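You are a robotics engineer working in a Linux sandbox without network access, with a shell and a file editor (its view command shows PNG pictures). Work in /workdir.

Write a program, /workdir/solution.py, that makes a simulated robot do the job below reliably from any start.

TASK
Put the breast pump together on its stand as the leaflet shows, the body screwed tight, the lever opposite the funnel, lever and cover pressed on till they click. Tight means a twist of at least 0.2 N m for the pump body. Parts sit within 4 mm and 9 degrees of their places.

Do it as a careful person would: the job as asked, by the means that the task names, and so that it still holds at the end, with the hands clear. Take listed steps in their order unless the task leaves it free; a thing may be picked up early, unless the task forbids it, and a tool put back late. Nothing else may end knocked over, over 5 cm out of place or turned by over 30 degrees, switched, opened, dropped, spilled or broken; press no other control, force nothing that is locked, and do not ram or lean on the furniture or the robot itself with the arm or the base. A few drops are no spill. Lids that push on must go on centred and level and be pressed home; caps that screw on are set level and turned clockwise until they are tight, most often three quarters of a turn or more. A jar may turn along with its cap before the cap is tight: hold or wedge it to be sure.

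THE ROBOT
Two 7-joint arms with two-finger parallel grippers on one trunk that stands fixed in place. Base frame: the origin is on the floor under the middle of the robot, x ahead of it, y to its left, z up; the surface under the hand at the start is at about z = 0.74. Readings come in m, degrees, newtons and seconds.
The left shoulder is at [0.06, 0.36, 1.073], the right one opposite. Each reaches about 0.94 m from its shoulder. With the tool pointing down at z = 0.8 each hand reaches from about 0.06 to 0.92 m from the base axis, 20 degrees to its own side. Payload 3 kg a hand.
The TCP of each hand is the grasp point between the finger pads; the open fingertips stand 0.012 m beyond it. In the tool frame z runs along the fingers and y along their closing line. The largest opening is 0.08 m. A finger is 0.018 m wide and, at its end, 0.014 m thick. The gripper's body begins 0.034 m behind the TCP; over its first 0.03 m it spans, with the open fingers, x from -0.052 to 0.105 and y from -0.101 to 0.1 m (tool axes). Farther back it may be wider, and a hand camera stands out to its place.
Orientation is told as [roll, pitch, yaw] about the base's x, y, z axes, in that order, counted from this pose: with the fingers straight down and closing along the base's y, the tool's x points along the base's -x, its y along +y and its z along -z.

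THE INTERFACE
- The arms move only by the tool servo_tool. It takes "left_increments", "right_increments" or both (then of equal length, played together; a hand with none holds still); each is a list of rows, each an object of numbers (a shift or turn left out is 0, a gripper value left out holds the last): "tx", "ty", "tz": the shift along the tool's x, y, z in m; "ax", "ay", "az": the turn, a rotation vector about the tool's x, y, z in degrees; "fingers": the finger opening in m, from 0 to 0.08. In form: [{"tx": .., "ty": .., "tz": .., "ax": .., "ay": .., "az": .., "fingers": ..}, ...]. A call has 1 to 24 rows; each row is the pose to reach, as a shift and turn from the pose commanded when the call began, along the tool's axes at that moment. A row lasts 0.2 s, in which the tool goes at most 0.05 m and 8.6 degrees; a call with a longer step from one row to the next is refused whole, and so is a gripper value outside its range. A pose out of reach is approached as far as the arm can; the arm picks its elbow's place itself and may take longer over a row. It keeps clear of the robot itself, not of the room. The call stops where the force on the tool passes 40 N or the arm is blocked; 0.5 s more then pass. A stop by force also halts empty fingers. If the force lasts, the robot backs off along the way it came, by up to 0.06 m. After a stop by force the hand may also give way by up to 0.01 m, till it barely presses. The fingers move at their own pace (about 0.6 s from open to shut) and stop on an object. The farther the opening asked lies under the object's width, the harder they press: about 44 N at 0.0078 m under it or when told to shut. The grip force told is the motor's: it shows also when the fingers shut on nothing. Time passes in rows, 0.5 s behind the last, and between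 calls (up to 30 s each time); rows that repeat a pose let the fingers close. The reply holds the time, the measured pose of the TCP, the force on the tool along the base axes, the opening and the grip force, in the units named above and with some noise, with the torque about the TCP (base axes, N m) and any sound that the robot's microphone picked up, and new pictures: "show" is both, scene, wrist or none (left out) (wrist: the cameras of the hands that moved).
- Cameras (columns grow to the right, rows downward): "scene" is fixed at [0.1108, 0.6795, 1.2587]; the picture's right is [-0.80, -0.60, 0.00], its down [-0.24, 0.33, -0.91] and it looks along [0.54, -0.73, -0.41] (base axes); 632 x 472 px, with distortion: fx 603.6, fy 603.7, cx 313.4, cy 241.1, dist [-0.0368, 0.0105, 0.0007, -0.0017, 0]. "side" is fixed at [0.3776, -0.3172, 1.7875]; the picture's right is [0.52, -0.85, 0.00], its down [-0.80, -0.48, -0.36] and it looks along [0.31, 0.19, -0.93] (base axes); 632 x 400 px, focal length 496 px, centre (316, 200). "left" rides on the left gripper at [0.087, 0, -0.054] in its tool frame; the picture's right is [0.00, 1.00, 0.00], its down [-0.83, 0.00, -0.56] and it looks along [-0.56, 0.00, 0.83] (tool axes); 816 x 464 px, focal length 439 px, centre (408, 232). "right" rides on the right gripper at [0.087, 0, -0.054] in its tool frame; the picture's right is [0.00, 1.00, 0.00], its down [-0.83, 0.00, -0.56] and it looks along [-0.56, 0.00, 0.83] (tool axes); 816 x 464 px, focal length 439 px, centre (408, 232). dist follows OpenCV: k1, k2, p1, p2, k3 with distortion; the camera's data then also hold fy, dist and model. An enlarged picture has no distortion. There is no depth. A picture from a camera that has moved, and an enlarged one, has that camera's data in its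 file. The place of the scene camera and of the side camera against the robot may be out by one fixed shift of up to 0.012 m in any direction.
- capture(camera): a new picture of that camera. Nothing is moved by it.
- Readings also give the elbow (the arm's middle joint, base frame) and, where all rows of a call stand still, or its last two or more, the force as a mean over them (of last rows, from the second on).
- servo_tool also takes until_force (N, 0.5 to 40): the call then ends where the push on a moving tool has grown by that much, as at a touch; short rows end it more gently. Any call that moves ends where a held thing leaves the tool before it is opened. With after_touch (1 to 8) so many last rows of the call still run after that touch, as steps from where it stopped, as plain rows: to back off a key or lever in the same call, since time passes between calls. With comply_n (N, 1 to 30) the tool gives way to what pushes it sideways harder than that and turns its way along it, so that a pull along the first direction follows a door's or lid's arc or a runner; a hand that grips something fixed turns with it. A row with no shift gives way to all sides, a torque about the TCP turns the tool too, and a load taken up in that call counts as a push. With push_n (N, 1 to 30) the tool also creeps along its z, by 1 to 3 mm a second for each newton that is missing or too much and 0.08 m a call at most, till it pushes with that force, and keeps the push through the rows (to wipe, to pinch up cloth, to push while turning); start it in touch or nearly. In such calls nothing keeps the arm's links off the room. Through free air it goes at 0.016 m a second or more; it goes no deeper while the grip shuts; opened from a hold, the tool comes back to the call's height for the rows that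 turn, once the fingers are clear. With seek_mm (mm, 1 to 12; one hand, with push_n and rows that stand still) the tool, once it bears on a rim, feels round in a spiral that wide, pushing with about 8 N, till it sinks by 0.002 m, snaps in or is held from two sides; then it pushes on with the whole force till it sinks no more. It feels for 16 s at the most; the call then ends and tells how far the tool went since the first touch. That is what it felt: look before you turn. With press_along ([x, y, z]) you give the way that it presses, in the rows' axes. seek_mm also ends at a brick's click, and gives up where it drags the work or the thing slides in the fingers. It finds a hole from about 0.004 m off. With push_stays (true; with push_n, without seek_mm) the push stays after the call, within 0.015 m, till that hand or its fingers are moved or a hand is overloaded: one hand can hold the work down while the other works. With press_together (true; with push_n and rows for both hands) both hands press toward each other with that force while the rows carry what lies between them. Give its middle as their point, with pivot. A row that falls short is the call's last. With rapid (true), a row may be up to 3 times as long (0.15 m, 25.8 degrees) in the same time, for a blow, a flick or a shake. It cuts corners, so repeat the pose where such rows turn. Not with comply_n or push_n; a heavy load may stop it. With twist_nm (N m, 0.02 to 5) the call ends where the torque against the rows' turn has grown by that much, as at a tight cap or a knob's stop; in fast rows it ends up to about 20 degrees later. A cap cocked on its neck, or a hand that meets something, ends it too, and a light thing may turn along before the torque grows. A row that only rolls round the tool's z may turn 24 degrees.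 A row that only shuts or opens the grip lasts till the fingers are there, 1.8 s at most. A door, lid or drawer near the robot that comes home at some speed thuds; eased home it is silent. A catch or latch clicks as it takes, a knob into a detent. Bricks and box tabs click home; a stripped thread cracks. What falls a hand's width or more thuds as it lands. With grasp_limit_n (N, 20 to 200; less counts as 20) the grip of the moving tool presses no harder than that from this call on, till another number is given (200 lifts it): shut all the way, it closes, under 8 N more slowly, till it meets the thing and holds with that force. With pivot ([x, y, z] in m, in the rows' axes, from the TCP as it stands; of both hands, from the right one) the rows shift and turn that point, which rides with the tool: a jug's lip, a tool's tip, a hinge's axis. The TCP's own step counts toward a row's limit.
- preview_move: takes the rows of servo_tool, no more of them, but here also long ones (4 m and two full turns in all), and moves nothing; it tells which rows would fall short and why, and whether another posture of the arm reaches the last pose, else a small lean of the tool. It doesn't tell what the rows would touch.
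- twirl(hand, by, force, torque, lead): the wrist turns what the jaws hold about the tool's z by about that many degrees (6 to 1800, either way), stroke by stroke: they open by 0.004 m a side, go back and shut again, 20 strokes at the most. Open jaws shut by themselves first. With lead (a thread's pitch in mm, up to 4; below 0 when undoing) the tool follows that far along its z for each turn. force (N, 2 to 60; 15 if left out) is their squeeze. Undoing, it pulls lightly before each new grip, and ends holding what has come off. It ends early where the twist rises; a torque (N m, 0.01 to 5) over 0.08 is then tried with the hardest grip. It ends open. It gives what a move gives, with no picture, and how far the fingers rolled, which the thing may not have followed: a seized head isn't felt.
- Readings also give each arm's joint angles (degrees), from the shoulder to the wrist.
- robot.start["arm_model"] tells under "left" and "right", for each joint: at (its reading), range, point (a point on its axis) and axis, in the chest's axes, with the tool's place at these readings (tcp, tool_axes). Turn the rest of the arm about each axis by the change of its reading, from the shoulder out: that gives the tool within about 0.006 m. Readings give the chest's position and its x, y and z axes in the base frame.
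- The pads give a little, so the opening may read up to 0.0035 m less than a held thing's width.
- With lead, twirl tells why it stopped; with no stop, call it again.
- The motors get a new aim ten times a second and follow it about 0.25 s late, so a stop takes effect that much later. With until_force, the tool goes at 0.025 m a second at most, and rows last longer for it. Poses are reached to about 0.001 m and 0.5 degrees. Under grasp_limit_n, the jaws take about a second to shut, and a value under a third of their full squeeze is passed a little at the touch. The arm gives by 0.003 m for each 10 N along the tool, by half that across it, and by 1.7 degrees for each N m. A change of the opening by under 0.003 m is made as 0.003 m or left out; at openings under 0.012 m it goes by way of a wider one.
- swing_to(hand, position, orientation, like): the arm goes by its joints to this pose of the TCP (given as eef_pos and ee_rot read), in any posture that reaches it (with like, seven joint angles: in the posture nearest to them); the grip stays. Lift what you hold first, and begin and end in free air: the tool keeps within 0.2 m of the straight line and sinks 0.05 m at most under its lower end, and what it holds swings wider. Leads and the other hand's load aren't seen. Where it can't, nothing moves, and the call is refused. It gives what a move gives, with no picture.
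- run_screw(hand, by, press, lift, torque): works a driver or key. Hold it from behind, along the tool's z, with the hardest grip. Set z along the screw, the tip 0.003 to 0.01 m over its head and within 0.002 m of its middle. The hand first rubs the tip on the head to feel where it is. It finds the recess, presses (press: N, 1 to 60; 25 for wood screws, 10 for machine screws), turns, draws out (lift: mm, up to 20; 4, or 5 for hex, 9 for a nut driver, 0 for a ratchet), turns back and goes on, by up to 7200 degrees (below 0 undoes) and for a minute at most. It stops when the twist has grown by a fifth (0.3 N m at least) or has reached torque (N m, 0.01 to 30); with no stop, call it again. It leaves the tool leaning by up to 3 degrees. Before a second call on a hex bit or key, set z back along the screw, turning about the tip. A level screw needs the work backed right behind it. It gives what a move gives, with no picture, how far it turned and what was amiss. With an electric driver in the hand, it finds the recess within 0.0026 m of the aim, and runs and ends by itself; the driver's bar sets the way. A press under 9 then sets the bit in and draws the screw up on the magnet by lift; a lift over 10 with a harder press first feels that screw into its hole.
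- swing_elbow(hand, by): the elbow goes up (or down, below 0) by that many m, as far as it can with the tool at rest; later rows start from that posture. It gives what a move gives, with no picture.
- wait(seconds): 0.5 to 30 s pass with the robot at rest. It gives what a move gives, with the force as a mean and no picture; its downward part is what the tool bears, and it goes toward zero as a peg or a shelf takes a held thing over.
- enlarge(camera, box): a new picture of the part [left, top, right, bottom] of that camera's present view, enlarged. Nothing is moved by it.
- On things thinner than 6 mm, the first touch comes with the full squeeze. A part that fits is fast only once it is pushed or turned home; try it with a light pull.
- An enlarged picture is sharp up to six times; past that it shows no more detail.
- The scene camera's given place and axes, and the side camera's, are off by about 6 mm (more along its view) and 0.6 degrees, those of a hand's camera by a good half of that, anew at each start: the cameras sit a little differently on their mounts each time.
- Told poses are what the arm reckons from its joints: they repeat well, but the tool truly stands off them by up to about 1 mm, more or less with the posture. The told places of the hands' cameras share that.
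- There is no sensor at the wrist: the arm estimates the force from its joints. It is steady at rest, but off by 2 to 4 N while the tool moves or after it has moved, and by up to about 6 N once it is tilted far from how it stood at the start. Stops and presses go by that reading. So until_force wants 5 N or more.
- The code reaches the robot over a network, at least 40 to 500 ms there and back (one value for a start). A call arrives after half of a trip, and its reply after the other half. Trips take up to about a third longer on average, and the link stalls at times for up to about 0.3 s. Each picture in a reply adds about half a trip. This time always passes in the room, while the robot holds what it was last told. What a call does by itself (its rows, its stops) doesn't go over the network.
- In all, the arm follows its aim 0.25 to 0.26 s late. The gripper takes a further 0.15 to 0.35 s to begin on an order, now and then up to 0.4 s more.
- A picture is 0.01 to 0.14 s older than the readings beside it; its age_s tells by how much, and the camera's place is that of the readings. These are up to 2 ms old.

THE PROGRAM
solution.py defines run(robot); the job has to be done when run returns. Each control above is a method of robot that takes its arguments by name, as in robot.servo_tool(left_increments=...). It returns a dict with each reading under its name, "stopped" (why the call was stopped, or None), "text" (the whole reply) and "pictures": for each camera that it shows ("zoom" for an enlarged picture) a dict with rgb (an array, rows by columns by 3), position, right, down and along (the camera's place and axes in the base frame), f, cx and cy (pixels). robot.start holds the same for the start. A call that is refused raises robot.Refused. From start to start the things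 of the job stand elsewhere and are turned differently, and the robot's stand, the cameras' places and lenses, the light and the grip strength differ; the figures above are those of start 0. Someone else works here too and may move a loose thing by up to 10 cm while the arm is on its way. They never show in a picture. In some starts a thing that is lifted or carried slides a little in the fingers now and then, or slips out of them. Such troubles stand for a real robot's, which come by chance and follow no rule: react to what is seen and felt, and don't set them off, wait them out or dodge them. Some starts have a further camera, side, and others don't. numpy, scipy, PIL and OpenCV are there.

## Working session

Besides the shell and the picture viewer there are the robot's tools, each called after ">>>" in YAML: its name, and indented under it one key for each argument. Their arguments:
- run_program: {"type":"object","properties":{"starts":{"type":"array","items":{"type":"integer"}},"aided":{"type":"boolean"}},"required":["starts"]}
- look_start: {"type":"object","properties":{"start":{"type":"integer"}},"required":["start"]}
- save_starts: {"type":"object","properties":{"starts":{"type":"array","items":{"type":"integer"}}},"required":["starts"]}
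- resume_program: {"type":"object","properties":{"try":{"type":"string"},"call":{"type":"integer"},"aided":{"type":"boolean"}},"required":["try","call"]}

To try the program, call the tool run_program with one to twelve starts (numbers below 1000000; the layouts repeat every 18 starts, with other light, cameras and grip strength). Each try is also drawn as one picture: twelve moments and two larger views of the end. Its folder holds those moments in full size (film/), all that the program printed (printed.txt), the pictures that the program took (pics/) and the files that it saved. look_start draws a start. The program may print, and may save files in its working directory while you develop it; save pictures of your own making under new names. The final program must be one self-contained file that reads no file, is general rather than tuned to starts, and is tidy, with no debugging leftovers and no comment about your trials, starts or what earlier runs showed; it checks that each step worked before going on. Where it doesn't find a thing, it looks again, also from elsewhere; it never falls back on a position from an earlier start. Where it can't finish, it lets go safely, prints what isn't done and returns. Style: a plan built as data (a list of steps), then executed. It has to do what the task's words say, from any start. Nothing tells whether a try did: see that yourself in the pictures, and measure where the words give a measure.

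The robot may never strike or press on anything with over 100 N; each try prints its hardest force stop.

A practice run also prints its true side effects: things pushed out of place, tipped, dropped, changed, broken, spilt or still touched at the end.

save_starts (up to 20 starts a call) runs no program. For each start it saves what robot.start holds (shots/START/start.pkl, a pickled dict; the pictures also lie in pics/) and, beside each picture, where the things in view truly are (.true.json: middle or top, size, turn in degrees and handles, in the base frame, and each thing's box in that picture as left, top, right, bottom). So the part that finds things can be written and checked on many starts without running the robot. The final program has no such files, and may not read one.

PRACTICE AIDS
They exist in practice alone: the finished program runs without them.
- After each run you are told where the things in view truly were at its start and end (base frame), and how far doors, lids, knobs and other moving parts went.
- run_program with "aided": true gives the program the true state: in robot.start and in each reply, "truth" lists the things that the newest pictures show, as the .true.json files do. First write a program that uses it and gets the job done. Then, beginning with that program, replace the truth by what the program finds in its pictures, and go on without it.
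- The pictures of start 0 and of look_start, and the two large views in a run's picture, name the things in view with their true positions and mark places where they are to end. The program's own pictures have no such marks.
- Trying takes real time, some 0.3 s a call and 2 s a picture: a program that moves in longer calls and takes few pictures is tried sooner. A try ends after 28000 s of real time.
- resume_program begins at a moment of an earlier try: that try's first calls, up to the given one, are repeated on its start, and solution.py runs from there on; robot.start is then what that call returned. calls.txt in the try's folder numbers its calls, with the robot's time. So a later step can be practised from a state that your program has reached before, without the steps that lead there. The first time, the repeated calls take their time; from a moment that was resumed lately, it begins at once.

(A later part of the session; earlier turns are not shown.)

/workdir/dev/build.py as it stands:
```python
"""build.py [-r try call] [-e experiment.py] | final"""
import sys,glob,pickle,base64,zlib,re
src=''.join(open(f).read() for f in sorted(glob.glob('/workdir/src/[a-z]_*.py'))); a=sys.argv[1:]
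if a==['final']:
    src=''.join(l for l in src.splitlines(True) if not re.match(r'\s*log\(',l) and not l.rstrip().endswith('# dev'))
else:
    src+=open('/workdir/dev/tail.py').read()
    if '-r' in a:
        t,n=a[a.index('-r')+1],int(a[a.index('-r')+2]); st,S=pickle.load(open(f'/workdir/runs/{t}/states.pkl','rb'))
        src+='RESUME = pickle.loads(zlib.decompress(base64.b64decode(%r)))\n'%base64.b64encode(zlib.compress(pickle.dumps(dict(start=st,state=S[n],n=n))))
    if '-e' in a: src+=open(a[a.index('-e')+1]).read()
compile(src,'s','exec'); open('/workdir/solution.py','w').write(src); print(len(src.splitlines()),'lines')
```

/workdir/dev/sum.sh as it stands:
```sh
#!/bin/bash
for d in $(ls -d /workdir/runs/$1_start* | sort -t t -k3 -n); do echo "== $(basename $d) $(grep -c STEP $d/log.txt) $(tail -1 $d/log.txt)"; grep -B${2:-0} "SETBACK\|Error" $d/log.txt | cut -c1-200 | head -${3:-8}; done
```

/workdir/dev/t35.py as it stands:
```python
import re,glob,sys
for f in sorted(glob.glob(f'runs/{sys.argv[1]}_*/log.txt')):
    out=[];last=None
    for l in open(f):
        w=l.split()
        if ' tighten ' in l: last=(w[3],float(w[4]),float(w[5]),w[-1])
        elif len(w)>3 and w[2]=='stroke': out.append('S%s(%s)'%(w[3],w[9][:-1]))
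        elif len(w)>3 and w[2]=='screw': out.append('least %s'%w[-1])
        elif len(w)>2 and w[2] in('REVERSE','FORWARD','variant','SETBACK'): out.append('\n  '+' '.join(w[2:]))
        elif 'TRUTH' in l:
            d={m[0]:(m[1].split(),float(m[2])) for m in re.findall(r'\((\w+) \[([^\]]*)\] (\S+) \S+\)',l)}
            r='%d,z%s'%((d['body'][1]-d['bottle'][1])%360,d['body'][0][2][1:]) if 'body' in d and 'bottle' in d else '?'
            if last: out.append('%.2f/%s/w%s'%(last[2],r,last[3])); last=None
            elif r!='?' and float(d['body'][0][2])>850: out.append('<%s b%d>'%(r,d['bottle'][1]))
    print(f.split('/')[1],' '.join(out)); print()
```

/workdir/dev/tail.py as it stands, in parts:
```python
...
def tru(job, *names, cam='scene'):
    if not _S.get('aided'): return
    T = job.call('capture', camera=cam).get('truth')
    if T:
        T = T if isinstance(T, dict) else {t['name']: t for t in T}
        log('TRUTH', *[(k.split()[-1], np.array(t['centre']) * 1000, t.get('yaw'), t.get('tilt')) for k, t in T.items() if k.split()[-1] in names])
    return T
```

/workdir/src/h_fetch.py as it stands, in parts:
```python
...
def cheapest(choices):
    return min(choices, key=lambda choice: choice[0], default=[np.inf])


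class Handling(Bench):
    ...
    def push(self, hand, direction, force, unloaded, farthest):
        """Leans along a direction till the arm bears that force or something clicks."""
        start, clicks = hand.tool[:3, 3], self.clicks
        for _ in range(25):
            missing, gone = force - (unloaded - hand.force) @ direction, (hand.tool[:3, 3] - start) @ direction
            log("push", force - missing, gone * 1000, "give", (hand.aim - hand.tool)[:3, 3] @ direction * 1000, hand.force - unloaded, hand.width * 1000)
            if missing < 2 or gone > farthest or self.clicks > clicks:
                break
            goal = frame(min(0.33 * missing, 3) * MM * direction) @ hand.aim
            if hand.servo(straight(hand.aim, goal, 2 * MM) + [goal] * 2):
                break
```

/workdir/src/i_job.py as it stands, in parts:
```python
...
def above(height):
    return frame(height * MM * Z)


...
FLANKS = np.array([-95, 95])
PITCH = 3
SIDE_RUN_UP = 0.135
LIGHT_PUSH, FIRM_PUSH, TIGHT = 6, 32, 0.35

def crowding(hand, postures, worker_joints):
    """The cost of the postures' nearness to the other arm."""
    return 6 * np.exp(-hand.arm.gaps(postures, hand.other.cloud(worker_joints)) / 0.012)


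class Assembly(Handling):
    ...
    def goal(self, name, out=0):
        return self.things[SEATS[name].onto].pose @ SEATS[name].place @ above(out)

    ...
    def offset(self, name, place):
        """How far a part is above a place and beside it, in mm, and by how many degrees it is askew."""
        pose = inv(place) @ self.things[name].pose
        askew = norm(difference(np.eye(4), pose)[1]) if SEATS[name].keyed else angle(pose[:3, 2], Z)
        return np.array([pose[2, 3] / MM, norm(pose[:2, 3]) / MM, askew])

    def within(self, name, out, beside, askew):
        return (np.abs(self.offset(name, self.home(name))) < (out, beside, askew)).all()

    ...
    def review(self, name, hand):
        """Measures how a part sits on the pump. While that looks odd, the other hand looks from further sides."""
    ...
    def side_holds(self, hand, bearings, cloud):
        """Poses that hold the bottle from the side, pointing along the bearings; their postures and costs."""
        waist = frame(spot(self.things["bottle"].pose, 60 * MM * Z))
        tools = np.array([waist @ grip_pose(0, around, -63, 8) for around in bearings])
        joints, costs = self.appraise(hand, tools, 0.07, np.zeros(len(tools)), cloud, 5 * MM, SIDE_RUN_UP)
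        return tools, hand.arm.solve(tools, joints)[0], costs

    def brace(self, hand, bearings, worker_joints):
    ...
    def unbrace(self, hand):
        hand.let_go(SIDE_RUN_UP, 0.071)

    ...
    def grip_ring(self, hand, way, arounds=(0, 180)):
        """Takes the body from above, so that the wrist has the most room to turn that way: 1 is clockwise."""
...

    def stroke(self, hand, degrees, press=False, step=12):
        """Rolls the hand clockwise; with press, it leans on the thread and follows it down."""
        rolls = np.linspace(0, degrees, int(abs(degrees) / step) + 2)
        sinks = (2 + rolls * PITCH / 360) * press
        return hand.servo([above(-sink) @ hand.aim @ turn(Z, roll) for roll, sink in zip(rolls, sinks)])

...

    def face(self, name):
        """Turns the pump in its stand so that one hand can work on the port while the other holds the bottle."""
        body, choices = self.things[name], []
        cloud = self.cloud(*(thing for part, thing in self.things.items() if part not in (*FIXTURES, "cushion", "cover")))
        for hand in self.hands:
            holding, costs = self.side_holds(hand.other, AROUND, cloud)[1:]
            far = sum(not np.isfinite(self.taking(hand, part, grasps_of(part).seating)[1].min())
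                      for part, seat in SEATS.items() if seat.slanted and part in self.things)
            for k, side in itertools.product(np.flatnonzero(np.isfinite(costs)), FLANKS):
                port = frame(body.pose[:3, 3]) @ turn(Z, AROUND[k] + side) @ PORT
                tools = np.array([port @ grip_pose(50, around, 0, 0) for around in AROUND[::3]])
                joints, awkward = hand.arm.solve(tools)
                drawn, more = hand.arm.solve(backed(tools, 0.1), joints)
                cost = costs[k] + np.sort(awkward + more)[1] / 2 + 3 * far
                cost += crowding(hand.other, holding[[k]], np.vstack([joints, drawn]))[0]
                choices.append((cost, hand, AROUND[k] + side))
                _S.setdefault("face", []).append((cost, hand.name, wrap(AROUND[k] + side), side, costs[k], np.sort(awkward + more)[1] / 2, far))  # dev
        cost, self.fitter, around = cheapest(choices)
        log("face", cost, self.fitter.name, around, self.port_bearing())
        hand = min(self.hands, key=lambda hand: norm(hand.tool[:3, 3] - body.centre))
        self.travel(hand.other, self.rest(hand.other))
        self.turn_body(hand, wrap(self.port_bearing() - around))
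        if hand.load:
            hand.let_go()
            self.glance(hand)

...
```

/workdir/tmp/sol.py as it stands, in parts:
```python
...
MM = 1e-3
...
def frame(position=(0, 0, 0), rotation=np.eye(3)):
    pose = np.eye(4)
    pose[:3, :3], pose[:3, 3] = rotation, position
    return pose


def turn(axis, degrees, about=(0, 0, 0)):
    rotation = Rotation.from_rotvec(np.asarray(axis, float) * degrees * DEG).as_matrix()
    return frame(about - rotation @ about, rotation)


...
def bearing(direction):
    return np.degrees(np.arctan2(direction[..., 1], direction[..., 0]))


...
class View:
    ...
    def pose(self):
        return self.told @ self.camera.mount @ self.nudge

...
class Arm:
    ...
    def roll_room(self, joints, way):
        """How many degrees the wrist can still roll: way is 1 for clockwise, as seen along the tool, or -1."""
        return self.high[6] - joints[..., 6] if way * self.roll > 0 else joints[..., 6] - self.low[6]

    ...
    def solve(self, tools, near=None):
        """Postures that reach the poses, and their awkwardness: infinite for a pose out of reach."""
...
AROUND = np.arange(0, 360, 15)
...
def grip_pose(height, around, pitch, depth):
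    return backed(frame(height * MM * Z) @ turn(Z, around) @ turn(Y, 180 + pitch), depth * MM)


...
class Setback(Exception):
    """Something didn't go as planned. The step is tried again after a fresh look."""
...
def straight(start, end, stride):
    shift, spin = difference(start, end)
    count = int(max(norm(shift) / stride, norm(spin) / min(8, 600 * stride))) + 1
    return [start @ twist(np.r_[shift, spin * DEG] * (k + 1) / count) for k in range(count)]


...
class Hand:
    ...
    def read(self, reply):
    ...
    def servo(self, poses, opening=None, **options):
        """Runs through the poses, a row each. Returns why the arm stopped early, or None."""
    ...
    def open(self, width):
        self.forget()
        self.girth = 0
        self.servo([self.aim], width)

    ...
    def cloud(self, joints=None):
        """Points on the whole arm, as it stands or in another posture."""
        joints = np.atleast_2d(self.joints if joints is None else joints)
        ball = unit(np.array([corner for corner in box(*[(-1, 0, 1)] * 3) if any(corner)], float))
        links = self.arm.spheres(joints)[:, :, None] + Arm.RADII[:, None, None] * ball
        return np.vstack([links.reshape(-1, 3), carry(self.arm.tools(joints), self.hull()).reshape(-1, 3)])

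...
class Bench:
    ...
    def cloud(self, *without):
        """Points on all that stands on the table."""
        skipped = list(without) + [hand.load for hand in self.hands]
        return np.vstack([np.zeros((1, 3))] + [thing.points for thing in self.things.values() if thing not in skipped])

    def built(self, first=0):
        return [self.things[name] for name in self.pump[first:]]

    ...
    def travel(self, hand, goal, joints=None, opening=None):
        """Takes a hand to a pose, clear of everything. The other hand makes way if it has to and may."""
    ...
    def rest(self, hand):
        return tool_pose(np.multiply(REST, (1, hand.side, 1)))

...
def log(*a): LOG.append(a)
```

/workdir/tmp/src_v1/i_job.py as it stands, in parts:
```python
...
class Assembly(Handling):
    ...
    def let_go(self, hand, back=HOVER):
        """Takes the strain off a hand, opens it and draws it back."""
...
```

```bash
cd /workdir && python3 - <<'E'
p='src/i_job.py'; s=open(p).read()
a=s.index("    def stroke(self, hand"); b=s.index("    def face(self, name):")
new='''    def stroke(self, hand, degrees, lead=0, lean=0, step=12):
        """Rolls the hand clockwise. It sinks by `lean` mm at once, and by `lead` mm for each turn."""
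        rolls = np.linspace(0, degrees, int(abs(degrees) / step) + 2)
        return hand.servo([above(-lean - lead * roll / 360) @ hand.aim @ turn(Z, roll) for roll in rolls])

    def turn_body(self, hand, degrees, **sinking):
        way = np.sign(degrees)
        while degrees * way > 3:
            if not hand.load or hand.arm.roll_room(hand.joints, way) < min(abs(degrees), 100):
                self.grip_ring(hand, way)
            part = way * np.clip(hand.arm.roll_room(hand.joints, way), 3, abs(degrees))
            self.stroke(hand, part, **sinking)
            log("stroke", part, hand.force, hand.torque, hand.joints)
            degrees -= part

    def port_bearing(self):
        return bearing(self.things["body"].pose[:3, 0])

    def screwing(self):
        """The hand that best holds the bottle while the other turns the body, and the bearing that it points along."""
        centre, choices = frame(self.things["body"].pose[:3, 3]), []
        for holder in self.hands:
            holding, costs = self.side_holds(holder, AROUND, self.cloud(*self.built()))[1:]
            starts = np.array([centre @ grip_pose(66, around + PORT_ASIDE + 180, 0, 3.5) for around in AROUND])
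            joints, awkward = holder.other.arm.solve(starts)
            costs += awkward + np.maximum(70 - holder.other.arm.roll_room(joints, 1), 0) / 10
            choices += [(costs[k] + crowding(holder, holding[[k]], joints[k])[0], holder, around)
                        for k, around in enumerate(AROUND)]
        return cheapest(choices)[1:]

    def screw(self, name):
        """Runs the body down its thread, then holds the bottle and twists, till it has proved tight twice in a row.

        The bottle may turn along while it isn't held, and the grippers leave each other little room while it is.
        """
        holder, around = self.screwing()
        hand, firm = holder.other, 0
        least = max(self.offset(name, self.goal(name))[0] + 0.5, 1) * 360 / PITCH
        log("screw", holder.name, around, least)
        for _ in range(12):
            self.travel(holder, self.rest(holder))
            self.turn_body(hand, least + (self.port_bearing() - least - around - PORT_ASIDE) % 360, lead=PITCH, lean=2)
            self.grip_ring(hand, 1, [180])
            self.brace(holder, [around], hand.joints)
            firm, least = firm + 1 if self.tighten(hand, holder) else 0, 120
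            self.unbrace(holder)
            hand.let_go(0.05)
            if firm == 2:
                break
        self.review(name, hand)
        if firm < 2 or not self.within(name, 2.5, 3.5, 5):
            raise Setback(f"the {name} hasn't gone down its thread")

    def tighten(self, hand, holder):
        """Turns on in short strokes. Tells whether the arms, at rest, bore a firm twist after two of them."""
        unloaded, firm = hand.torque - holder.torque, 0
        for _ in range(8):
            if self.stroke(hand, 7.5, PITCH, step=4) or holder.width < holder.girth - 8 * MM:
                break
            firm += (hand.torque - holder.torque - unloaded)[2] / 2 > TIGHT
            log("tighten", firm, 0, (hand.torque - holder.torque - unloaded)[2] / 2, hand.torque[2], holder.torque[2], hand.force, holder.width * 1000)
            tru(self, "body", "bottle")  # dev
            if firm == 2:
                return True
        return False

'''
s=s[:a]+new+s[b:]
s=s.replace("LIGHT_PUSH, FIRM_PUSH, TIGHT = 6, 32, 0.35","LIGHT_PUSH, FIRM_PUSH, TIGHT = 6, 32, 0.45").replace("PITCH = 3\n","PITCH, PORT_ASIDE = 3, 42\n")
open(p,'w').write(s)
p='src/h_fetch.py'; s=open(p).read()
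s=s.replace("straight(hand.aim, goal, 2 * MM) + [goal] * 2","straight(hand.aim, goal, MM) + [goal] * 2")
open(p,'w').write(s)
E
grep -n "tighten" dev/dry.py; grep -h -B1 " tighten " runs/04[4]_*/log.txt | head -0; for d in runs/044_start*; do grep -m1 " tighten " $d/log.txt; done
```

```text
34:    def tighten(s,h,o): s.stroke(h,40)
#241 354s tighten 0 7.36 -0.1 0.01 0.02 [0.6 0.6 0.2] 49.2
#250 351s tighten 0 7.41 0.025 0.05 0 [-1.2 0.2 0.3] 51.9
#284 435s tighten 0 7 0.335 0.29 0.28 [0 -2.1 4.6] 52.2
#303 442s tighten 0 7.38 0.155 0.26 -0.21 [-2.2 0.7 -0.7] 49.9
#292 504s tighten 0 7.36 0.01 0.06 -0.14 [-5.1 -1.1 -0.1] 51.2
#254 427s tighten 0 6.94 0.325 0.39 -0.58 [0.7 3.5 0] 51.7
#256 421s tighten 1 6.72 0.48 0.23 -0.55 [-2.2 1.7 2.5] 51.7
#219 335s tighten 0 7.41 0.01 0.03 -0.27 [2 0.1 0.6] 48.6
#259 378s tighten 1 6.39 0.525 0.52 -0.73 [-1.1 -1.8 -1] 50.8
#259 370s tighten 0 6.96 0.15 0.27 -0.47 [-1.8 1.7 0.9] 51.4
#258 400s tighten 1 5.56 0.97 0.9 -1.04 [-0.7 -0.3 0.2] 51
#251 384s tighten 0 7.5 -0.08 0 -0.01 [0.7 0.3 -0.4] 52.4
```

```bash
cd /workdir && sed -i 's/PITCH, PORT_ASIDE = 3, 42/PITCH, PORT_ASIDE = 3, 38/' src/i_job.py && sed -i 's/def tighten(s,h,o): s.stroke(h,40)/def tighten(s,h,o): s.stroke(h,40); return True/' dev/dry.py && timeout 550 python3 dev/dry.py 'range(1,18,8)' 2>&1 | tail -8; python3 dev/build.py
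```

```text
Traceback (most recent call last):
  File "/workdir/dev/dry.py", line 54, in <module>
    for n in eval(sys.argv[1]): play(Dry(n),n)
                                ~~~~^^^^^^^^^^
  File "/workdir/dev/dry.py", line 47, in play
    elif l[0] in('screw','face'): out.append('%s:%s%.0f@%d'%(l[0],l[2][0],l[1],l[3]))
                                                                  ~~~~^^^
IndexError: invalid index to scalar variable.
2230 lines
```

```bash
cd /workdir && sed -i 's/log("screw", holder.name, around, least)/log("screw", 0, holder.name, around, least)/' src/i_job.py && timeout 550 python3 dev/dry.py 'range(1,18,8)' 2>&1 | tail -8; python3 dev/build.py
```

```text
1 ok [0.45 -0.12] sta:l0 bot:l0 val:l1 bod:r8 m screw:r0@90 face:l4@185 dia:l0 ste:l0 lev:r9 m fun:l1 cus:l3 cov:l1 55s
9 ok [0.45 -0.02] sta:r1 bot:r2 val:l0 bod:l12 m screw:r0@150 face:l4@200 dia:l0 ste:r0 lev:l10 m fun:l1 cus:l2 cov:l1 55s
17 ok [0.45 -0.14] sta:l0 bot:l0 val:l0 bod:l7 m screw:r0@105 face:l4@185 dia:l1 ste:r1 lev:r9 m fun:l1 cus:l2 cov:l2 43s
2230 lines
```

>>> run_program:
  starts: [76,85,86,87,88,89,90,91,95,96,97,99]
  aided: true

```text
start 76: the program ran to its end; ended at 819 s after 591 calls; force stops 0; side effects: none; picture: runs/048_start76/film.png
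truly, at the start (base frame, m): pump stand middle [0.7, 0.1, 0.763], turned -90.0 degrees; collecting bottle middle [0.804, -0.067, 0.787], turned -112.0 degrees; pump valve middle [0.598, 0.014, 0.752], turned -170.0 degrees; pump diaphragm middle [0.693, -0.046, 0.752], turned -139.0 degrees; pump stem middle [0.521, -0.101, 0.763], turned -27.0 degrees; pump funnel middle [0.512, 0.175, 0.769], turned 134.0 degrees; funnel cushion middle [0.825, 0.099, 0.762], turned 129.0 degrees; pump body middle [0.812, 0.292, 0.76], turned -10.0 degrees; pump lever middle [0.49, -0.001, 0.761], turned -116.0 degrees; funnel cover middle [0.811, 0.413, 0.752], turned 79.0 degrees; funnel block middle [0.66, 0.325, 0.751], turned -90.0 degrees; lever post middle [0.74, -0.22, 0.787], turned -90.0 degrees
truly, at the end (base frame, m): pump stand middle [0.611, 0.12, 0.763], turned -112.0 degrees; collecting bottle middle [0.611, 0.12, 0.799], turned 125.0 degrees; pump valve middle [0.612, 0.12, 0.846], turned 31.0 degrees; pump diaphragm middle [0.611, 0.12, 0.909], turned -126.0 degrees; pump stem middle [0.612, 0.12, 0.924], turned 10.0 degrees; pump funnel middle [0.554, 0.097, 0.909], turned 38.0 degrees; funnel cushion middle [0.548, 0.095, 0.913], turned -20.0 degrees; pump body middle [0.594, 0.114, 0.873], turned 22.0 degrees; pump lever middle [0.63, 0.128, 0.878], turned 22.0 degrees; funnel cover middle [0.528, 0.088, 0.932], turned -52.0 degrees
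The pump is put together.

start 85: the program ran to its end; ended at 2214 s after 1204 calls; force stops 0; side effects: pump cushion on the floor; picture: runs/048_start85/film.png
truly, at the start (base frame, m): pump stand middle [0.673, 0.064, 0.763], turned -180.0 degrees; collecting bottle middle [0.544, -0.076, 0.787], turned 177.0 degrees; pump valve middle [0.636, 0.248, 0.752], turned 60.0 degrees; pump diaphragm middle [0.585, 0.182, 0.752], turned -89.0 degrees; pump stem middle [0.525, 0.081, 0.763], turned 100.0 degrees; pump funnel middle [0.816, 0.578, 0.769], turned 112.0 degrees; funnel cushion middle [0.439, 0.194, 0.762], turned 49.0 degrees; pump body middle [0.748, 0.273, 0.76], turned -11.0 degrees; pump lever middle [0.713, -0.171, 0.76], turned 4.0 degrees; funnel cover middle [0.759, 0.474, 0.752], turned -120.0 degrees; funnel block middle [0.61, 0.475, 0.751], turned -90.0 degrees; lever post middle [0.69, -0.07, 0.787], turned -90.0 degrees; leaflet middle [0.93, 0.247, 0.873], turned -94.0 degrees
truly, at the end (base frame, m): pump stand middle [0.381, 0.001, 0.763], turned 158.0 degrees; collecting bottle middle [0.382, 0.001, 0.799], turned -3.0 degrees; pump valve middle [0.382, 0.001, 0.846], turned 159.0 degrees; pump diaphragm middle [0.381, 0.002, 0.909], turned -116.0 degrees; pump stem middle [0.381, 0.002, 0.924], turned 112.0 degrees; pump funnel middle [0.323, -0.019, 0.909], turned -24.0 degrees; funnel cushion middle [-0.496, 0.125, 0.022], turned 74.0 degrees; pump body middle [0.365, -0.005, 0.873], turned 20.0 degrees; pump lever middle [0.401, 0.008, 0.878], turned 19.0 degrees; funnel cover middle [0.759, 0.474, 0.752], turned -120.0 degrees; funnel block middle [0.61, 0.475, 0.751], turned -90.0 degrees
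Setback: the cushion has slipped out of the fingers
Setback: the cushion isn't on the pump
Setback: the cushion isn't on the pump
Setback: the cushion isn't on the pump
Setback: the cushion isn't on the pump
Setback: the cushion isn't on the pump
Setback: the cushion isn't on the pump
Setback: the cushion isn't on the pump
Not done: insert cushion, insert cover, straighten cover

start 86: the program ran to its end; ended at 1282 s after 691 calls; force stops 0; side effects: none; picture: runs/048_start86/film.png
truly, at the start (base frame, m): pump stand middle [0.748, -0.083, 0.763], turned 104.0 degrees; collecting bottle middle [0.58, -0.013, 0.787], turned -83.0 degrees; pump valve middle [0.792, 0.046, 0.752], turned -7.0 degrees; pump diaphragm middle [0.453, 0.004, 0.752], turned 3.0 degrees; pump stem middle [0.452, -0.138, 0.763], turned -9.0 degrees; pump funnel middle [0.455, 0.38, 0.769], turned 1.0 degrees; funnel cushion middle [0.412, 0.132, 0.762], turned -56.0 degrees; pump body middle [0.617, 0.114, 0.76], turned 30.0 degrees; pump lever middle [0.881, -0.258, 0.761], turned 166.0 degrees; funnel cover middle [0.758, 0.294, 0.752], turned -48.0 degrees; lever post middle [0.69, -0.27, 0.787], turned -90.0 degrees; funnel block middle [0.61, 0.275, 0.751], turned -90.0 degrees; leaflet middle [0.95, 0.118, 0.873], turned -93.0 degrees
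truly, at the end (base frame, m): pump stand middle [0.578, -0.147, 0.763], turned 139.0 degrees; collecting bottle middle [0.578, -0.147, 0.799], turned 149.0 degrees; pump valve middle [0.579, -0.146, 0.846], turned -165.0 degrees; pump diaphragm middle [0.579, -0.147, 0.909], turned -28.0 degrees; pump stem middle [0.579, -0.147, 0.924], turned -33.0 degrees; pump funnel middle [0.587, -0.085, 0.909], turned 9.0 degrees; funnel cushion middle [0.588, -0.079, 0.913], turned 8.0 degrees; pump body middle [0.581, -0.129, 0.873], turned -98.0 degrees; pump lever middle [0.575, -0.167, 0.878], turned -97.0 degrees; funnel cover middle [0.591, -0.058, 0.931], turned -26.0 degrees
Setback: the right hand met something on its way to a part
Setback: the right arm was stopped: out of reach
The pump is put together.

start 87: the program ran to its end; ended at 1106 s after 744 calls; force stops 0; side effects: none; picture: runs/048_start87/film.png
truly, at the start (base frame, m): pump stand middle [0.687, -0.054, 0.763], turned -152.0 degrees; collecting bottle middle [0.5, -0.26, 0.787], turned 24.0 degrees; pump valve middle [0.506, -0.08, 0.752], turned 74.0 degrees; pump diaphragm middle [0.462, -0.014, 0.752], turned 25.0 degrees; pump stem middle [0.692, -0.179, 0.763], turned -75.0 degrees; pump funnel middle [0.488, 0.1, 0.769], turned 149.0 degrees; funnel cushion middle [0.71, 0.205, 0.762], turned -59.0 degrees; pump body middle [0.737, 0.095, 0.76], turned 101.0 degrees; pump lever middle [0.827, -0.339, 0.761], turned 137.0 degrees; funnel cover middle [0.773, 0.335, 0.752], turned -59.0 degrees; lever post middle [0.69, -0.32, 0.787], turned -90.0 degrees; funnel block middle [0.61, 0.225, 0.751], turned -90.0 degrees
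truly, at the end (base frame, m): pump stand middle [0.649, -0.039, 0.763], turned -145.0 degrees; collecting bottle middle [0.648, -0.039, 0.799], turned -168.0 degrees; pump valve middle [0.648, -0.04, 0.846], turned -100.0 degrees; pump diaphragm middle [0.649, -0.039, 0.909], turned -24.0 degrees; pump stem middle [0.692, -0.179, 0.763], turned -75.0 degrees; pump funnel middle [0.488, 0.1, 0.769], turned 149.0 degrees; funnel cushion middle [0.71, 0.205, 0.762], turned -59.0 degrees; pump body middle [0.631, -0.046, 0.873], turned 20.0 degrees; pump lever middle [0.827, -0.339, 0.761], turned 137.0 degrees; funnel cover middle [0.773, 0.335, 0.752], turned -59.0 degrees
Setback: the post has been moved
Setback: the post has been moved
Setback: the post has been moved
Setback: the post has been moved
Setback: the post has been moved
Setback: the post has been moved
Setback: the post has been moved
Setback: the post has been moved
Not done: insert stem, insert lever, insert funnel, insert cushion, insert cover, straighten cover

start 88: the program ran to its end; ended at 1185 s after 693 calls; force stops 0; side effects: none; picture: runs/048_start88/film.png
truly, at the start (base frame, m): pump stand middle [0.761, -0.072, 0.763], turned 145.0 degrees; collecting bottle middle [0.614, -0.285, 0.787], turned 13.0 degrees; pump valve middle [0.623, 0.033, 0.752], turned -104.0 degrees; pump diaphragm middle [0.487, -0.072, 0.752], turned -18.0 degrees; pump stem middle [0.604, -0.128, 0.763], turned -83.0 degrees; pump funnel middle [0.528, 0.09, 0.769], turned 100.0 degrees; funnel cushion middle [0.562, 0.191, 0.762], turned 152.0 degrees; pump body middle [0.861, 0.343, 0.76], turned 162.0 degrees; pump lever middle [0.742, -0.374, 0.761], turned -7.0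 degrees; funnel cover middle [0.799, 0.095, 0.752], turned -49.0 degrees; funnel block middle [0.66, 0.275, 0.751], turned -90.0 degrees; lever post middle [0.74, -0.27, 0.787], turned -90.0 degrees; leaflet middle [1.001, 0.053, 0.873], turned -91.0 degrees
truly, at the end (base frame, m): pump stand middle [0.396, 0.032, 0.763], turned 169.0 degrees; collecting bottle middle [0.395, 0.032, 0.799], turned -157.0 degrees; pump valve middle [0.395, 0.032, 0.846], turned 34.0 degrees; pump diaphragm middle [0.395, 0.032, 0.909], turned -32.0 degrees; pump stem middle [0.395, 0.032, 0.924], turned -39.0 degrees; pump funnel middle [0.344, -0.003, 0.909], turned -23.0 degrees; funnel cushion middle [0.34, -0.006, 0.913], turned 72.0 degrees; pump body middle [0.38, 0.022, 0.873], turned 34.0 degrees; pump lever middle [0.413, 0.044, 0.878], turned 34.0 degrees; funnel cover middle [0.322, -0.018, 0.932], turned -164.0 degrees
Setback: the stand isn't where it was
Setback: the cushion has slipped out of the fingers
The pump is put together.

start 89: the program ran to its end; ended at 872 s after 599 calls; force stops 2, the hardest at 44 N; side effects: none; picture: runs/048_start89/film.png
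truly, at the start (base frame, m): pump stand middle [0.629, 0.116, 0.763], turned 104.0 degrees; collecting bottle middle [0.64, -0.012, 0.787], turned 143.0 degrees; pump valve middle [0.506, 0.024, 0.752], turned 88.0 degrees; pump diaphragm middle [0.766, 0.0, 0.752], turned -116.0 degrees; pump stem middle [0.614, -0.104, 0.763], turned -114.0 degrees; pump funnel middle [0.512, 0.413, 0.769], turned -135.0 degrees; funnel cushion middle [0.625, 0.231, 0.762], turned 11.0 degrees; pump body middle [0.777, 0.271, 0.76], turned -41.0 degrees; pump lever middle [0.804, -0.127, 0.761], turned -95.0 degrees; funnel cover middle [0.783, 0.432, 0.752], turned -159.0 degrees; funnel block middle [0.61, 0.375, 0.751], turned -90.0 degrees; lever post middle [0.69, -0.17, 0.787], turned -90.0 degrees; leaflet middle [0.945, 0.225, 0.873], turned -89.0 degrees
truly, at the end (base frame, m): pump stand middle [0.441, -0.131, 0.763], turned 51.0 degrees; collecting bottle middle [0.441, -0.13, 0.799], turned -84.0 degrees; pump valve middle [0.441, -0.131, 0.846], turned -150.0 degrees; pump diaphragm middle [0.442, -0.13, 0.909], turned -167.0 degrees; pump stem middle [0.442, -0.13, 0.924], turned -131.0 degrees; pump funnel middle [0.379, -0.135, 0.909], turned 96.0 degrees; funnel cushion middle [0.373, -0.136, 0.913], turned -85.0 degrees; pump body middle [0.423, -0.132, 0.873], turned 5.0 degrees; pump lever middle [0.461, -0.128, 0.878], turned 4.0 degrees; funnel cover middle [0.351, -0.137, 0.931], turned 79.0 degrees; funnel block middle [0.61, 0.375, 0.751], turned -90.0 degrees
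The pump is put together.

start 90: the program ran to its end; ended at 897 s after 577 calls; force stops 0; side effects: none; picture: runs/048_start90/film.png
truly, at the start (base frame, m): pump stand middle [0.569, -0.15, 0.763], turned 167.0 degrees; collecting bottle middle [0.724, 0.051, 0.787], turned 54.0 degrees; pump valve middle [0.85, -0.231, 0.752], turned 178.0 degrees; pump diaphragm middle [0.608, -0.032, 0.752], turned 180.0 degrees; pump stem middle [0.672, -0.267, 0.763], turned -177.0 degrees; pump funnel middle [0.781, 0.315, 0.769], turned -69.0 degrees; funnel cushion middle [0.728, 0.203, 0.762], turned 60.0 degrees; pump body middle [0.748, -0.177, 0.76], turned -119.0 degrees; pump lever middle [0.849, -0.37, 0.761], turned -96.0 degrees; funnel cover middle [0.508, 0.128, 0.752], turned -120.0 degrees; funnel block middle [0.61, 0.175, 0.751], turned -90.0 degrees; lever post middle [0.69, -0.37, 0.787], turned -90.0 degrees
truly, at the end (base frame, m): pump stand middle [0.441, -0.038, 0.763], turned 136.0 degrees; collecting bottle middle [0.441, -0.038, 0.799], turned -1.0 degrees; pump valve middle [0.441, -0.037, 0.846], turned -123.0 degrees; pump diaphragm middle [0.44, -0.037, 0.909], turned -138.0 degrees; pump stem middle [0.441, -0.037, 0.924], turned -155.0 degrees; pump funnel middle [0.383, -0.062, 0.909], turned -157.0 degrees; funnel cushion middle [0.377, -0.064, 0.912], turned -12.0 degrees; pump body middle [0.424, -0.045, 0.873], turned 23.0 degrees; pump lever middle [0.46, -0.03, 0.878], turned 22.0 degrees; funnel cover middle [0.357, -0.073, 0.931], turned 143.0 degrees
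The pump is put together.

start 91: the program ran to its end; ended at 889 s after 577 calls; force stops 0; side effects: none; picture: runs/048_start91/film.png
truly, at the start (base frame, m): pump stand middle [0.657, 0.158, 0.763], turned -88.0 degrees; collecting bottle middle [0.507, 0.123, 0.787], turned -21.0 degrees; pump valve middle [0.807, 0.15, 0.752], turned 40.0 degrees; pump diaphragm middle [0.655, 0.035, 0.752], turned -60.0 degrees; pump stem middle [0.555, 0.003, 0.763], turned 177.0 degrees; pump funnel middle [0.529, 0.221, 0.769], turned -48.0 degrees; funnel cushion middle [0.419, 0.23, 0.762], turned 173.0 degrees; pump body middle [0.782, -0.024, 0.76], turned -94.0 degrees; pump lever middle [0.711, -0.214, 0.764], turned 139.0 degrees; funnel cover middle [0.75, 0.462, 0.752], turned 76.0 degrees; funnel block middle [0.61, 0.375, 0.751], turned -90.0 degrees; lever post middle [0.646, -0.173, 0.787], turned -52.0 degrees; leaflet middle [0.956, 0.12, 0.873], turned -88.0 degrees
truly, at the end (base frame, m): pump stand middle [0.412, -0.07, 0.763], turned -149.0 degrees; collecting bottle middle [0.411, -0.069, 0.799], turned -62.0 degrees; pump valve middle [0.411, -0.07, 0.846], turned -62.0 degrees; pump diaphragm middle [0.412, -0.07, 0.909], turned -50.0 degrees; pump stem middle [0.411, -0.07, 0.924], turned -175.0 degrees; pump funnel middle [0.355, -0.096, 0.909], turned -101.0 degrees; funnel cushion middle [0.35, -0.099, 0.913], turned 159.0 degrees; pump body middle [0.395, -0.077, 0.873], turned 26.0 degrees; pump lever middle [0.43, -0.061, 0.878], turned 25.0 degrees; funnel cover middle [0.33, -0.108, 0.932], turned 4.0 degrees; funnel block middle [0.61, 0.375, 0.751], turned -90.0 degrees
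The pump is put together.

start 95: the program ran to its end; ended at 1524 s after 1071 calls; force stops 2, the hardest at 40 N; side effects: none; picture: runs/048_start95/film.png
truly, at the start (base frame, m): pump stand middle [0.651, 0.118, 0.763], turned -178.0 degrees; collecting bottle middle [0.637, -0.084, 0.787], turned 168.0 degrees; pump valve middle [0.547, -0.072, 0.752], turned 38.0 degrees; pump diaphragm middle [0.768, 0.046, 0.752], turned 73.0 degrees; pump stem middle [0.516, -0.207, 0.763], turned 116.0 degrees; pump funnel middle [0.488, 0.334, 0.769], turned 124.0 degrees; funnel cushion middle [0.768, 0.123, 0.762], turned -79.0 degrees; pump body middle [0.522, 0.122, 0.76], turned 119.0 degrees; pump lever middle [0.809, -0.235, 0.761], turned -42.0 degrees; funnel cover middle [0.667, 0.482, 0.752], turned 62.0 degrees; lever post middle [0.69, -0.22, 0.787], turned -90.0 degrees; funnel block middle [0.61, 0.325, 0.751], turned -90.0 degrees
truly, at the end (base frame, m): pump stand middle [0.395, -0.019, 0.763], turned 144.0 degrees; collecting bottle middle [0.395, -0.019, 0.799], turned 155.0 degrees; pump valve middle [0.395, -0.019, 0.846], turned -33.0 degrees; pump diaphragm middle [0.395, -0.02, 0.909], turned -8.0 degrees; pump stem middle [0.395, -0.02, 0.924], turned 121.0 degrees; pump funnel middle [0.335, -0.04, 0.909], turned 19.0 degrees; funnel cushion middle [0.33, -0.042, 0.912], turned 110.0 degrees; pump body middle [0.378, -0.025, 0.873], turned 19.0 degrees; pump lever middle [0.414, -0.013, 0.878], turned 18.0 degrees; funnel cover middle [0.309, -0.049, 0.931], turned -69.0 degrees; funnel block middle [0.61, 0.325, 0.751], turned -90.0 degrees
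Setback: the cushion has been moved
Setback: the part in the hand can't be made out
Setback: the part in the hand can't be made out
Setback: no good hold on the cushion was found
Setback: no good hold on the cushion was found
The pump is put together.

start 96: the program ran to its end; ended at 863 s after 627 calls; force stops 0; side effects: none; picture: runs/048_start96/film.png
truly, at the start (base frame, m): pump stand middle [0.729, 0.176, 0.763], turned 59.0 degrees; collecting bottle middle [0.546, 0.054, 0.787], turned -53.0 degrees; pump valve middle [0.552, 0.175, 0.752], turned 171.0 degrees; pump diaphragm middle [0.666, 0.055, 0.752], turned 10.0 degrees; pump stem middle [0.771, 0.004, 0.763], turned -156.0 degrees; pump funnel middle [0.653, 0.539, 0.769], turned 141.0 degrees; funnel cushion middle [0.547, 0.243, 0.762], turned -174.0 degrees; pump body middle [0.709, 0.32, 0.78], turned -76.0 degrees; pump lever middle [0.723, -0.178, 0.76], turned 54.0 degrees; funnel cover middle [0.711, 0.433, 0.752], turned -4.0 degrees; funnel block middle [0.61, 0.375, 0.751], turned -90.0 degrees; lever post middle [0.67, -0.232, 0.787], turned -63.0 degrees; leaflet middle [0.946, 0.141, 0.873], turned -91.0 degrees
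truly, at the end (base frame, m): pump stand middle [0.501, -0.119, 0.763], turned -2.0 degrees; collecting bottle middle [0.502, -0.119, 0.799], turned 96.0 degrees; pump valve middle [0.503, -0.119, 0.846], turned -39.0 degrees; pump diaphragm middle [0.502, -0.119, 0.909], turned -1.0 degrees; pump stem middle [0.502, -0.119, 0.924], turned 160.0 degrees; pump funnel middle [0.44, -0.127, 0.909], turned 14.0 degrees; funnel cushion middle [0.434, -0.128, 0.913], turned 99.0 degrees; pump body middle [0.484, -0.121, 0.873], turned 8.0 degrees; pump lever middle [0.522, -0.116, 0.878], turned 7.0 degrees; funnel cover middle [0.412, -0.13, 0.931], turned -121.0 degrees; funnel block middle [0.61, 0.375, 0.751], turned -90.0 degrees
Setback: the left hand didn't get hold of a part
The pump is put together.

start 97: the program ran to its end; ended at 992 s after 643 calls; force stops 0; side effects: none; picture: runs/048_start97/film.png
truly, at the start (base frame, m): pump stand middle [0.59, 0.153, 0.763], turned 79.0 degrees; collecting bottle middle [0.454, 0.072, 0.787], turned 113.0 degrees; pump valve middle [0.376, 0.002, 0.752], turned 85.0 degrees; pump diaphragm middle [0.81, 0.036, 0.752], turned 97.0 degrees; pump stem middle [0.549, 0.026, 0.763], turned 58.0 degrees; pump funnel middle [0.58, 0.532, 0.769], turned 71.0 degrees; funnel cushion middle [0.762, 0.283, 0.762], turned -63.0 degrees; pump body middle [0.776, 0.191, 0.76], turned -99.0 degrees; pump lever middle [0.804, -0.165, 0.761], turned 109.0 degrees; funnel cover middle [0.704, 0.426, 0.752], turned 28.0 degrees; funnel block middle [0.61, 0.375, 0.751], turned -90.0 degrees; lever post middle [0.69, -0.17, 0.787], turned -90.0 degrees
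truly, at the end (base frame, m): pump stand middle [0.499, -0.127, 0.763], turned 71.0 degrees; collecting bottle middle [0.498, -0.127, 0.799], turned -121.0 degrees; pump valve middle [0.498, -0.127, 0.846], turned -120.0 degrees; pump diaphragm middle [0.498, -0.128, 0.909], turned 37.0 degrees; pump stem middle [0.499, -0.128, 0.924], turned 37.0 degrees; pump funnel middle [0.436, -0.136, 0.909], turned -68.0 degrees; funnel cushion middle [0.431, -0.136, 0.913], turned 163.0 degrees; pump body middle [0.48, -0.13, 0.873], turned 8.0 degrees; pump lever middle [0.518, -0.124, 0.878], turned 8.0 degrees; funnel cover middle [0.409, -0.139, 0.932], turned -87.0 degrees; funnel block middle [0.61, 0.375, 0.751], turned -90.0 degrees
Setback: the lever has slipped out of the fingers
The pump is put together.

start 99: the program ran to its end; ended at 853 s after 589 calls; force stops 0; side effects: none; picture: runs/048_start99/film.png
truly, at the start (base frame, m): pump stand middle [0.732, -0.067, 0.763], turned 179.0 degrees; collecting bottle middle [0.884, -0.283, 0.787], turned -30.0 degrees; pump valve middle [0.668, 0.099, 0.752], turned 164.0 degrees; pump diaphragm middle [0.585, 0.185, 0.752], turned -40.0 degrees; pump stem middle [0.608, 0.024, 0.763], turned -20.0 degrees; pump funnel middle [0.791, 0.317, 0.769], turned 30.0 degrees; funnel cushion middle [0.478, 0.167, 0.762], turned 96.0 degrees; pump body middle [0.938, 0.34, 0.76], turned 163.0 degrees; pump lever middle [0.588, -0.199, 0.761], turned 110.0 degrees; funnel cover middle [0.745, 0.159, 0.752], turned 175.0 degrees; lever post middle [0.74, -0.22, 0.787], turned -90.0 degrees; funnel block middle [0.66, 0.325, 0.751], turned -90.0 degrees
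truly, at the end (base frame, m): pump stand middle [0.45, -0.018, 0.763], turned -144.0 degrees; collecting bottle middle [0.451, -0.018, 0.799], turned 2.0 degrees; pump valve middle [0.452, -0.019, 0.846], turned 69.0 degrees; pump diaphragm middle [0.451, -0.018, 0.909], turned -89.0 degrees; pump stem middle [0.452, -0.018, 0.924], turned 12.0 degrees; pump funnel middle [0.393, -0.041, 0.909], turned -46.0 degrees; funnel cushion middle [0.388, -0.044, 0.913], turned -17.0 degrees; pump body middle [0.434, -0.025, 0.873], turned 22.0 degrees; pump lever middle [0.47, -0.01, 0.878], turned 22.0 degrees; funnel cover middle [0.367, -0.051, 0.931], turned 102.0 degrees
The pump is put together.
```

```bash
cd /workdir; python3 dev/t35.py 048 | sed -E 's#,z[0-9]+/w[0-9.]+##g; s#,z73 b-?[0-9]+##g; s#\([-0-9.]+\)##g' | grep -v "^$" | cut -c1-600; dev/sum.sh 048 1 14
```

```text
048_start76 <314,z79 b-74> least 800 S287 S180 S181 S179 S181 S3.92 0.24/277 0.60/277 0.61/276 S155 S179 S3.88 0.84/255 0.57/255 <255> S-77.7 <255> <255> <256> <257> <256> <257>
048_start85 <97,z79 b-153> least 720 S196 S182 S180 S180 S180 S143 0.67/26 0.78/26 S212 S132 1.06/23 0.65/22 <23> S-48.5 <22> <22> <23> <23> 
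  SETBACK the cushion has slipped out of the fingers <23> 
  SETBACK the cushion isn't on the pump <23> 
  SETBACK the cushion isn't on the pump <23> 
  SETBACK the cushion isn't on the pump <23> 
  SETBACK the cushion isn't on the pump <23> 
  SETBACK the cushion isn't on the pump <23> 
  SETBACK the cushion isn't on the pump <23> 
  SETBACK the cushion isn't on the pump
048_start86 
  SETBACK the right hand met something on its way to a part <187,z79 b-82> least 671 S195 S181 S180 S171 -0.01/276 -0.01/269 -0.06/261 -0.09/254 -0.07/246 0.01/239 -0.04/231 -0.02/224 S300 0.33/173 0.71/173 0.77/172 S179 S161 0.69/115 0.23/116 0.68/116 <116> S-160 <116> <116> <115> 
  SETBACK the right arm was stopped: out of reach <115> <115> <113>
048_start87 <248,z79 b40> least 706 S191 S181 S180 S180 S178 0.02/108 -0.03/101 0.01/93 -0.01/86 -0.01/78 0.00/71 -0.02/63 -0.02/56 S300 0.58/233 0.69/233 S179 S166 0.76/188 0.84/188 <188> S86.8 <188> 
  SETBACK the post has been moved 
  SETBACK the post has been moved 
  SETBACK the post has been moved 
  SETBACK the post has been moved 
  SETBACK the post has been moved 
  SETBACK the post has been moved 
  SETBACK the post has been moved 
  SETBACK the post has been moved
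048_start88 
  SETBACK the stand isn't where it was <257,z79 b58> least 768 S203 S181 S180 S180 S180 S164 0.67/201 0.90/201 S195 S152 0.57/190 0.55/189 <190> S-90.9 <190> <190> <190> <190> 
  SETBACK the cushion has slipped out of the fingers <190> <191>
048_start89 <149,z79 b128> least 752 S174 S180 S180 S180 S180 S139 0.04/191 0.14/183 0.06/176 0.07/168 0.06/161 0.01/153 0.46/147 0.94/141 S164 S136 0.67/86 0.22/86 0.18/86 0.69/86 <86> S-70.8 <86> <86> <88> <88> <89> <89>
048_start90 <81,z79 b46> least 735 S198 S180 S180 S180 S161 0.45/63 0.43/63 0.69/62 0.34/62 0.56/61 S175 S148 1.04/21 0.32/21 1.16/21 <21> S-70.5 <22> <22> <23> <23> <23> <24>
048_start91 <148,z79 b-43> least 771 S180 S180 S180 S180 S142 0.65/138 0.65/131 S206 S141 0.71/85 0.95/86 <85> S-59.5 <85> <85> <86> <86> <86> <88>
048_start95 <297,z79 b-163> least 724 S208 S181 S180 S180 S98.7 0.94/267 0.95/266 S260 S86 0.52/221 0.51/221 <222> S-5.32 
  SETBACK the cushion has been moved <222> <222> <222> 
  SETBACK the part in the hand can't be made out 
  SETBACK the part in the hand can't be made out <222> 
  SETBACK no good hold on the cushion was found 
  SETBACK no good hold on the cushion was found <221> <224>
048_start96 <345,z79 b-68> least 772 S179 S182 S182 S181 S178 S12.1 1.01/299 0.23/299 0.64/299 S147 S182 S9.96 1.19/269 0.47/270 <269> S74 
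  SETBACK the left hand didn't get hold of a part <269> <269> <269> <269> <269> <272>
048_start97 <197,z79 b82> least 718 S171 S181 S180 S179 S180 S159 0.96/149 0.78/150 S197 S147 0.33/127 0.09/126 0.99/126 0.79/126 <127> S-65.2 <126> <126> 
  SETBACK the lever has slipped out of the fingers <126> <126> <127> <129>
048_start99 <91,z79 b89> least 782 S248 S180 S181 S180 S102 1.07/31 0.28/32 0.40/32 0.99/32 S228 S102 0.68/19 1.04/19 <19> S-26.3 <19> <19> <19> <20> <20> <20>
== 048_start76 13 #591 819s END real 1.24e+03 cpu 149
== 048_start85 18 #1204 2214s END real 2.66e+03 cpu 801
#526 830s TEXT servo_tool stopped in row 16 (left hand): the held thing left the tool; the commanded pose is now the measured one
#527 832s SETBACK the cushion has slipped out of the fingers
--
#622 1011s TRUTH (bottle [382 1 799] -3 0) (funnel [323 -19 909] -24 52) (cushion [-496 125 22] 74 180) (body [365 -5 873] 20 0)
#622 1011s SETBACK the cushion isn't on the pump
--
#717 1198s TRUTH (bottle [382 1 799] -3 0) (funnel [323 -19 909] -24 52) (cushion [-496 125 22] 74 180) (body [365 -5 873] 20 0)
#717 1198s SETBACK the cushion isn't on the pump
--
#812 1392s TRUTH (bottle [382 1 799] -3 0) (funnel [323 -19 909] -24 52) (cushion [-496 125 22] 74 180) (body [365 -5 873] 20 0)
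#812 1392s SETBACK the cushion isn't on the pump
--
#907 1589s TRUTH (bottle [382 1 799] -3 0) (funnel [323 -19 909] -24 52) (cushion [-496 125 22] 74 180) (body [365 -5 873] 20 0)
#907 1589s SETBACK the cushion isn't on the pump
== 048_start86 15 #691 1281s END real 1.74e+03 cpu 150
#46 98s TEXT servo_tool stopped in row 8 (right hand): the force on the tool changed by as much as was asked; the commanded pose now lies on the row's line, as far along as the tool got
#46 98s SETBACK the right hand met something on its way to a part
--
#568 1063s TEXT servo_tool right hand out of reach, approached as far as the arm can: row 17 (row 17: joint 7 at its end (1 is at the shoulder); short by 0.008 m and 5.0 degrees)
#568 1063s SETBACK the right arm was stopped: out of reach
== 048_start87 15 #744 1106s END real 1.29e+03 cpu 242
#419 572s changed v419.jpg
#419 572s SETBACK the post has been moved
--
#464 647s changed v464.jpg
#464 647s SETBACK the post has been moved
--
#509 721s changed v509.jpg
#509 721s SETBACK the post has been moved
--
#554 795s changed v554.jpg
#554 795s SETBACK the post has been moved
--
#599 868s changed v599.jpg
#599 868s SETBACK the post has been moved
== 048_start88 15 #693 1184s END real 1.52e+03 cpu 162
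#44 88s inspect 0.0815 [759.5 -71.2 779.4] v044.jpg
#44 88s SETBACK the stand isn't where it was
--
#565 957s TEXT servo_tool heard: thud / stopped in row 4 (left hand): the held thing left the tool; the commanded pose is now the measured one
#566 959s SETBACK the cushion has slipped out of the fingers
== 048_start89 13 #599 872s END real 1.25e+03 cpu 108
== 048_start90 13 #577 897s END real 1.27e+03 cpu 108
== 048_start91 13 #577 889s END real 1.28e+03 cpu 110
== 048_start95 18 #1071 1524s END real 1.92e+03 cpu 258
#342 514s changed v342.jpg
#342 514s SETBACK the cushion has been moved
--
#509 750s in hand 0.194 [26.2 -32.2 25.1] [-35.3 -29.9 1] v509.jpg
#509 750s SETBACK the part in the hand can't be made out
--
#525 772s in hand 0.189 [-12.2 14.1 5.6] [8.9 9.3 0.1] v525.jpg
#525 772s SETBACK the part in the hand can't be made out
--
#757 1089s push 3.75 0 give 0.419 [-1.4 0.8 3.8] 46.5
#760 1092s SETBACK no good hold on the cushion was found
--
#940 1320s push 3.57 0 give 1.17 [0.8 -0.8 3.6] 46.7
#944 1324s SETBACK no good hold on the cushion was found
== 048_start96 14 #627 863s END real 1.2e+03 cpu 127
#344 481s grip 0 43 [-0.08 0.26 -0.26] 0
#345 483s SETBACK the left hand didn't get hold of a part
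== 048_start97 14 #643 992s END real 1.34e+03 cpu 133
#421 639s TEXT servo_tool stopped in row 3 (right hand): the held thing left the tool; the commanded pose is now the measured one
#422 641s SETBACK the lever has slipped out of the fingers
== 048_start99 13 #589 853s END real 1.27e+03 cpu 129
```

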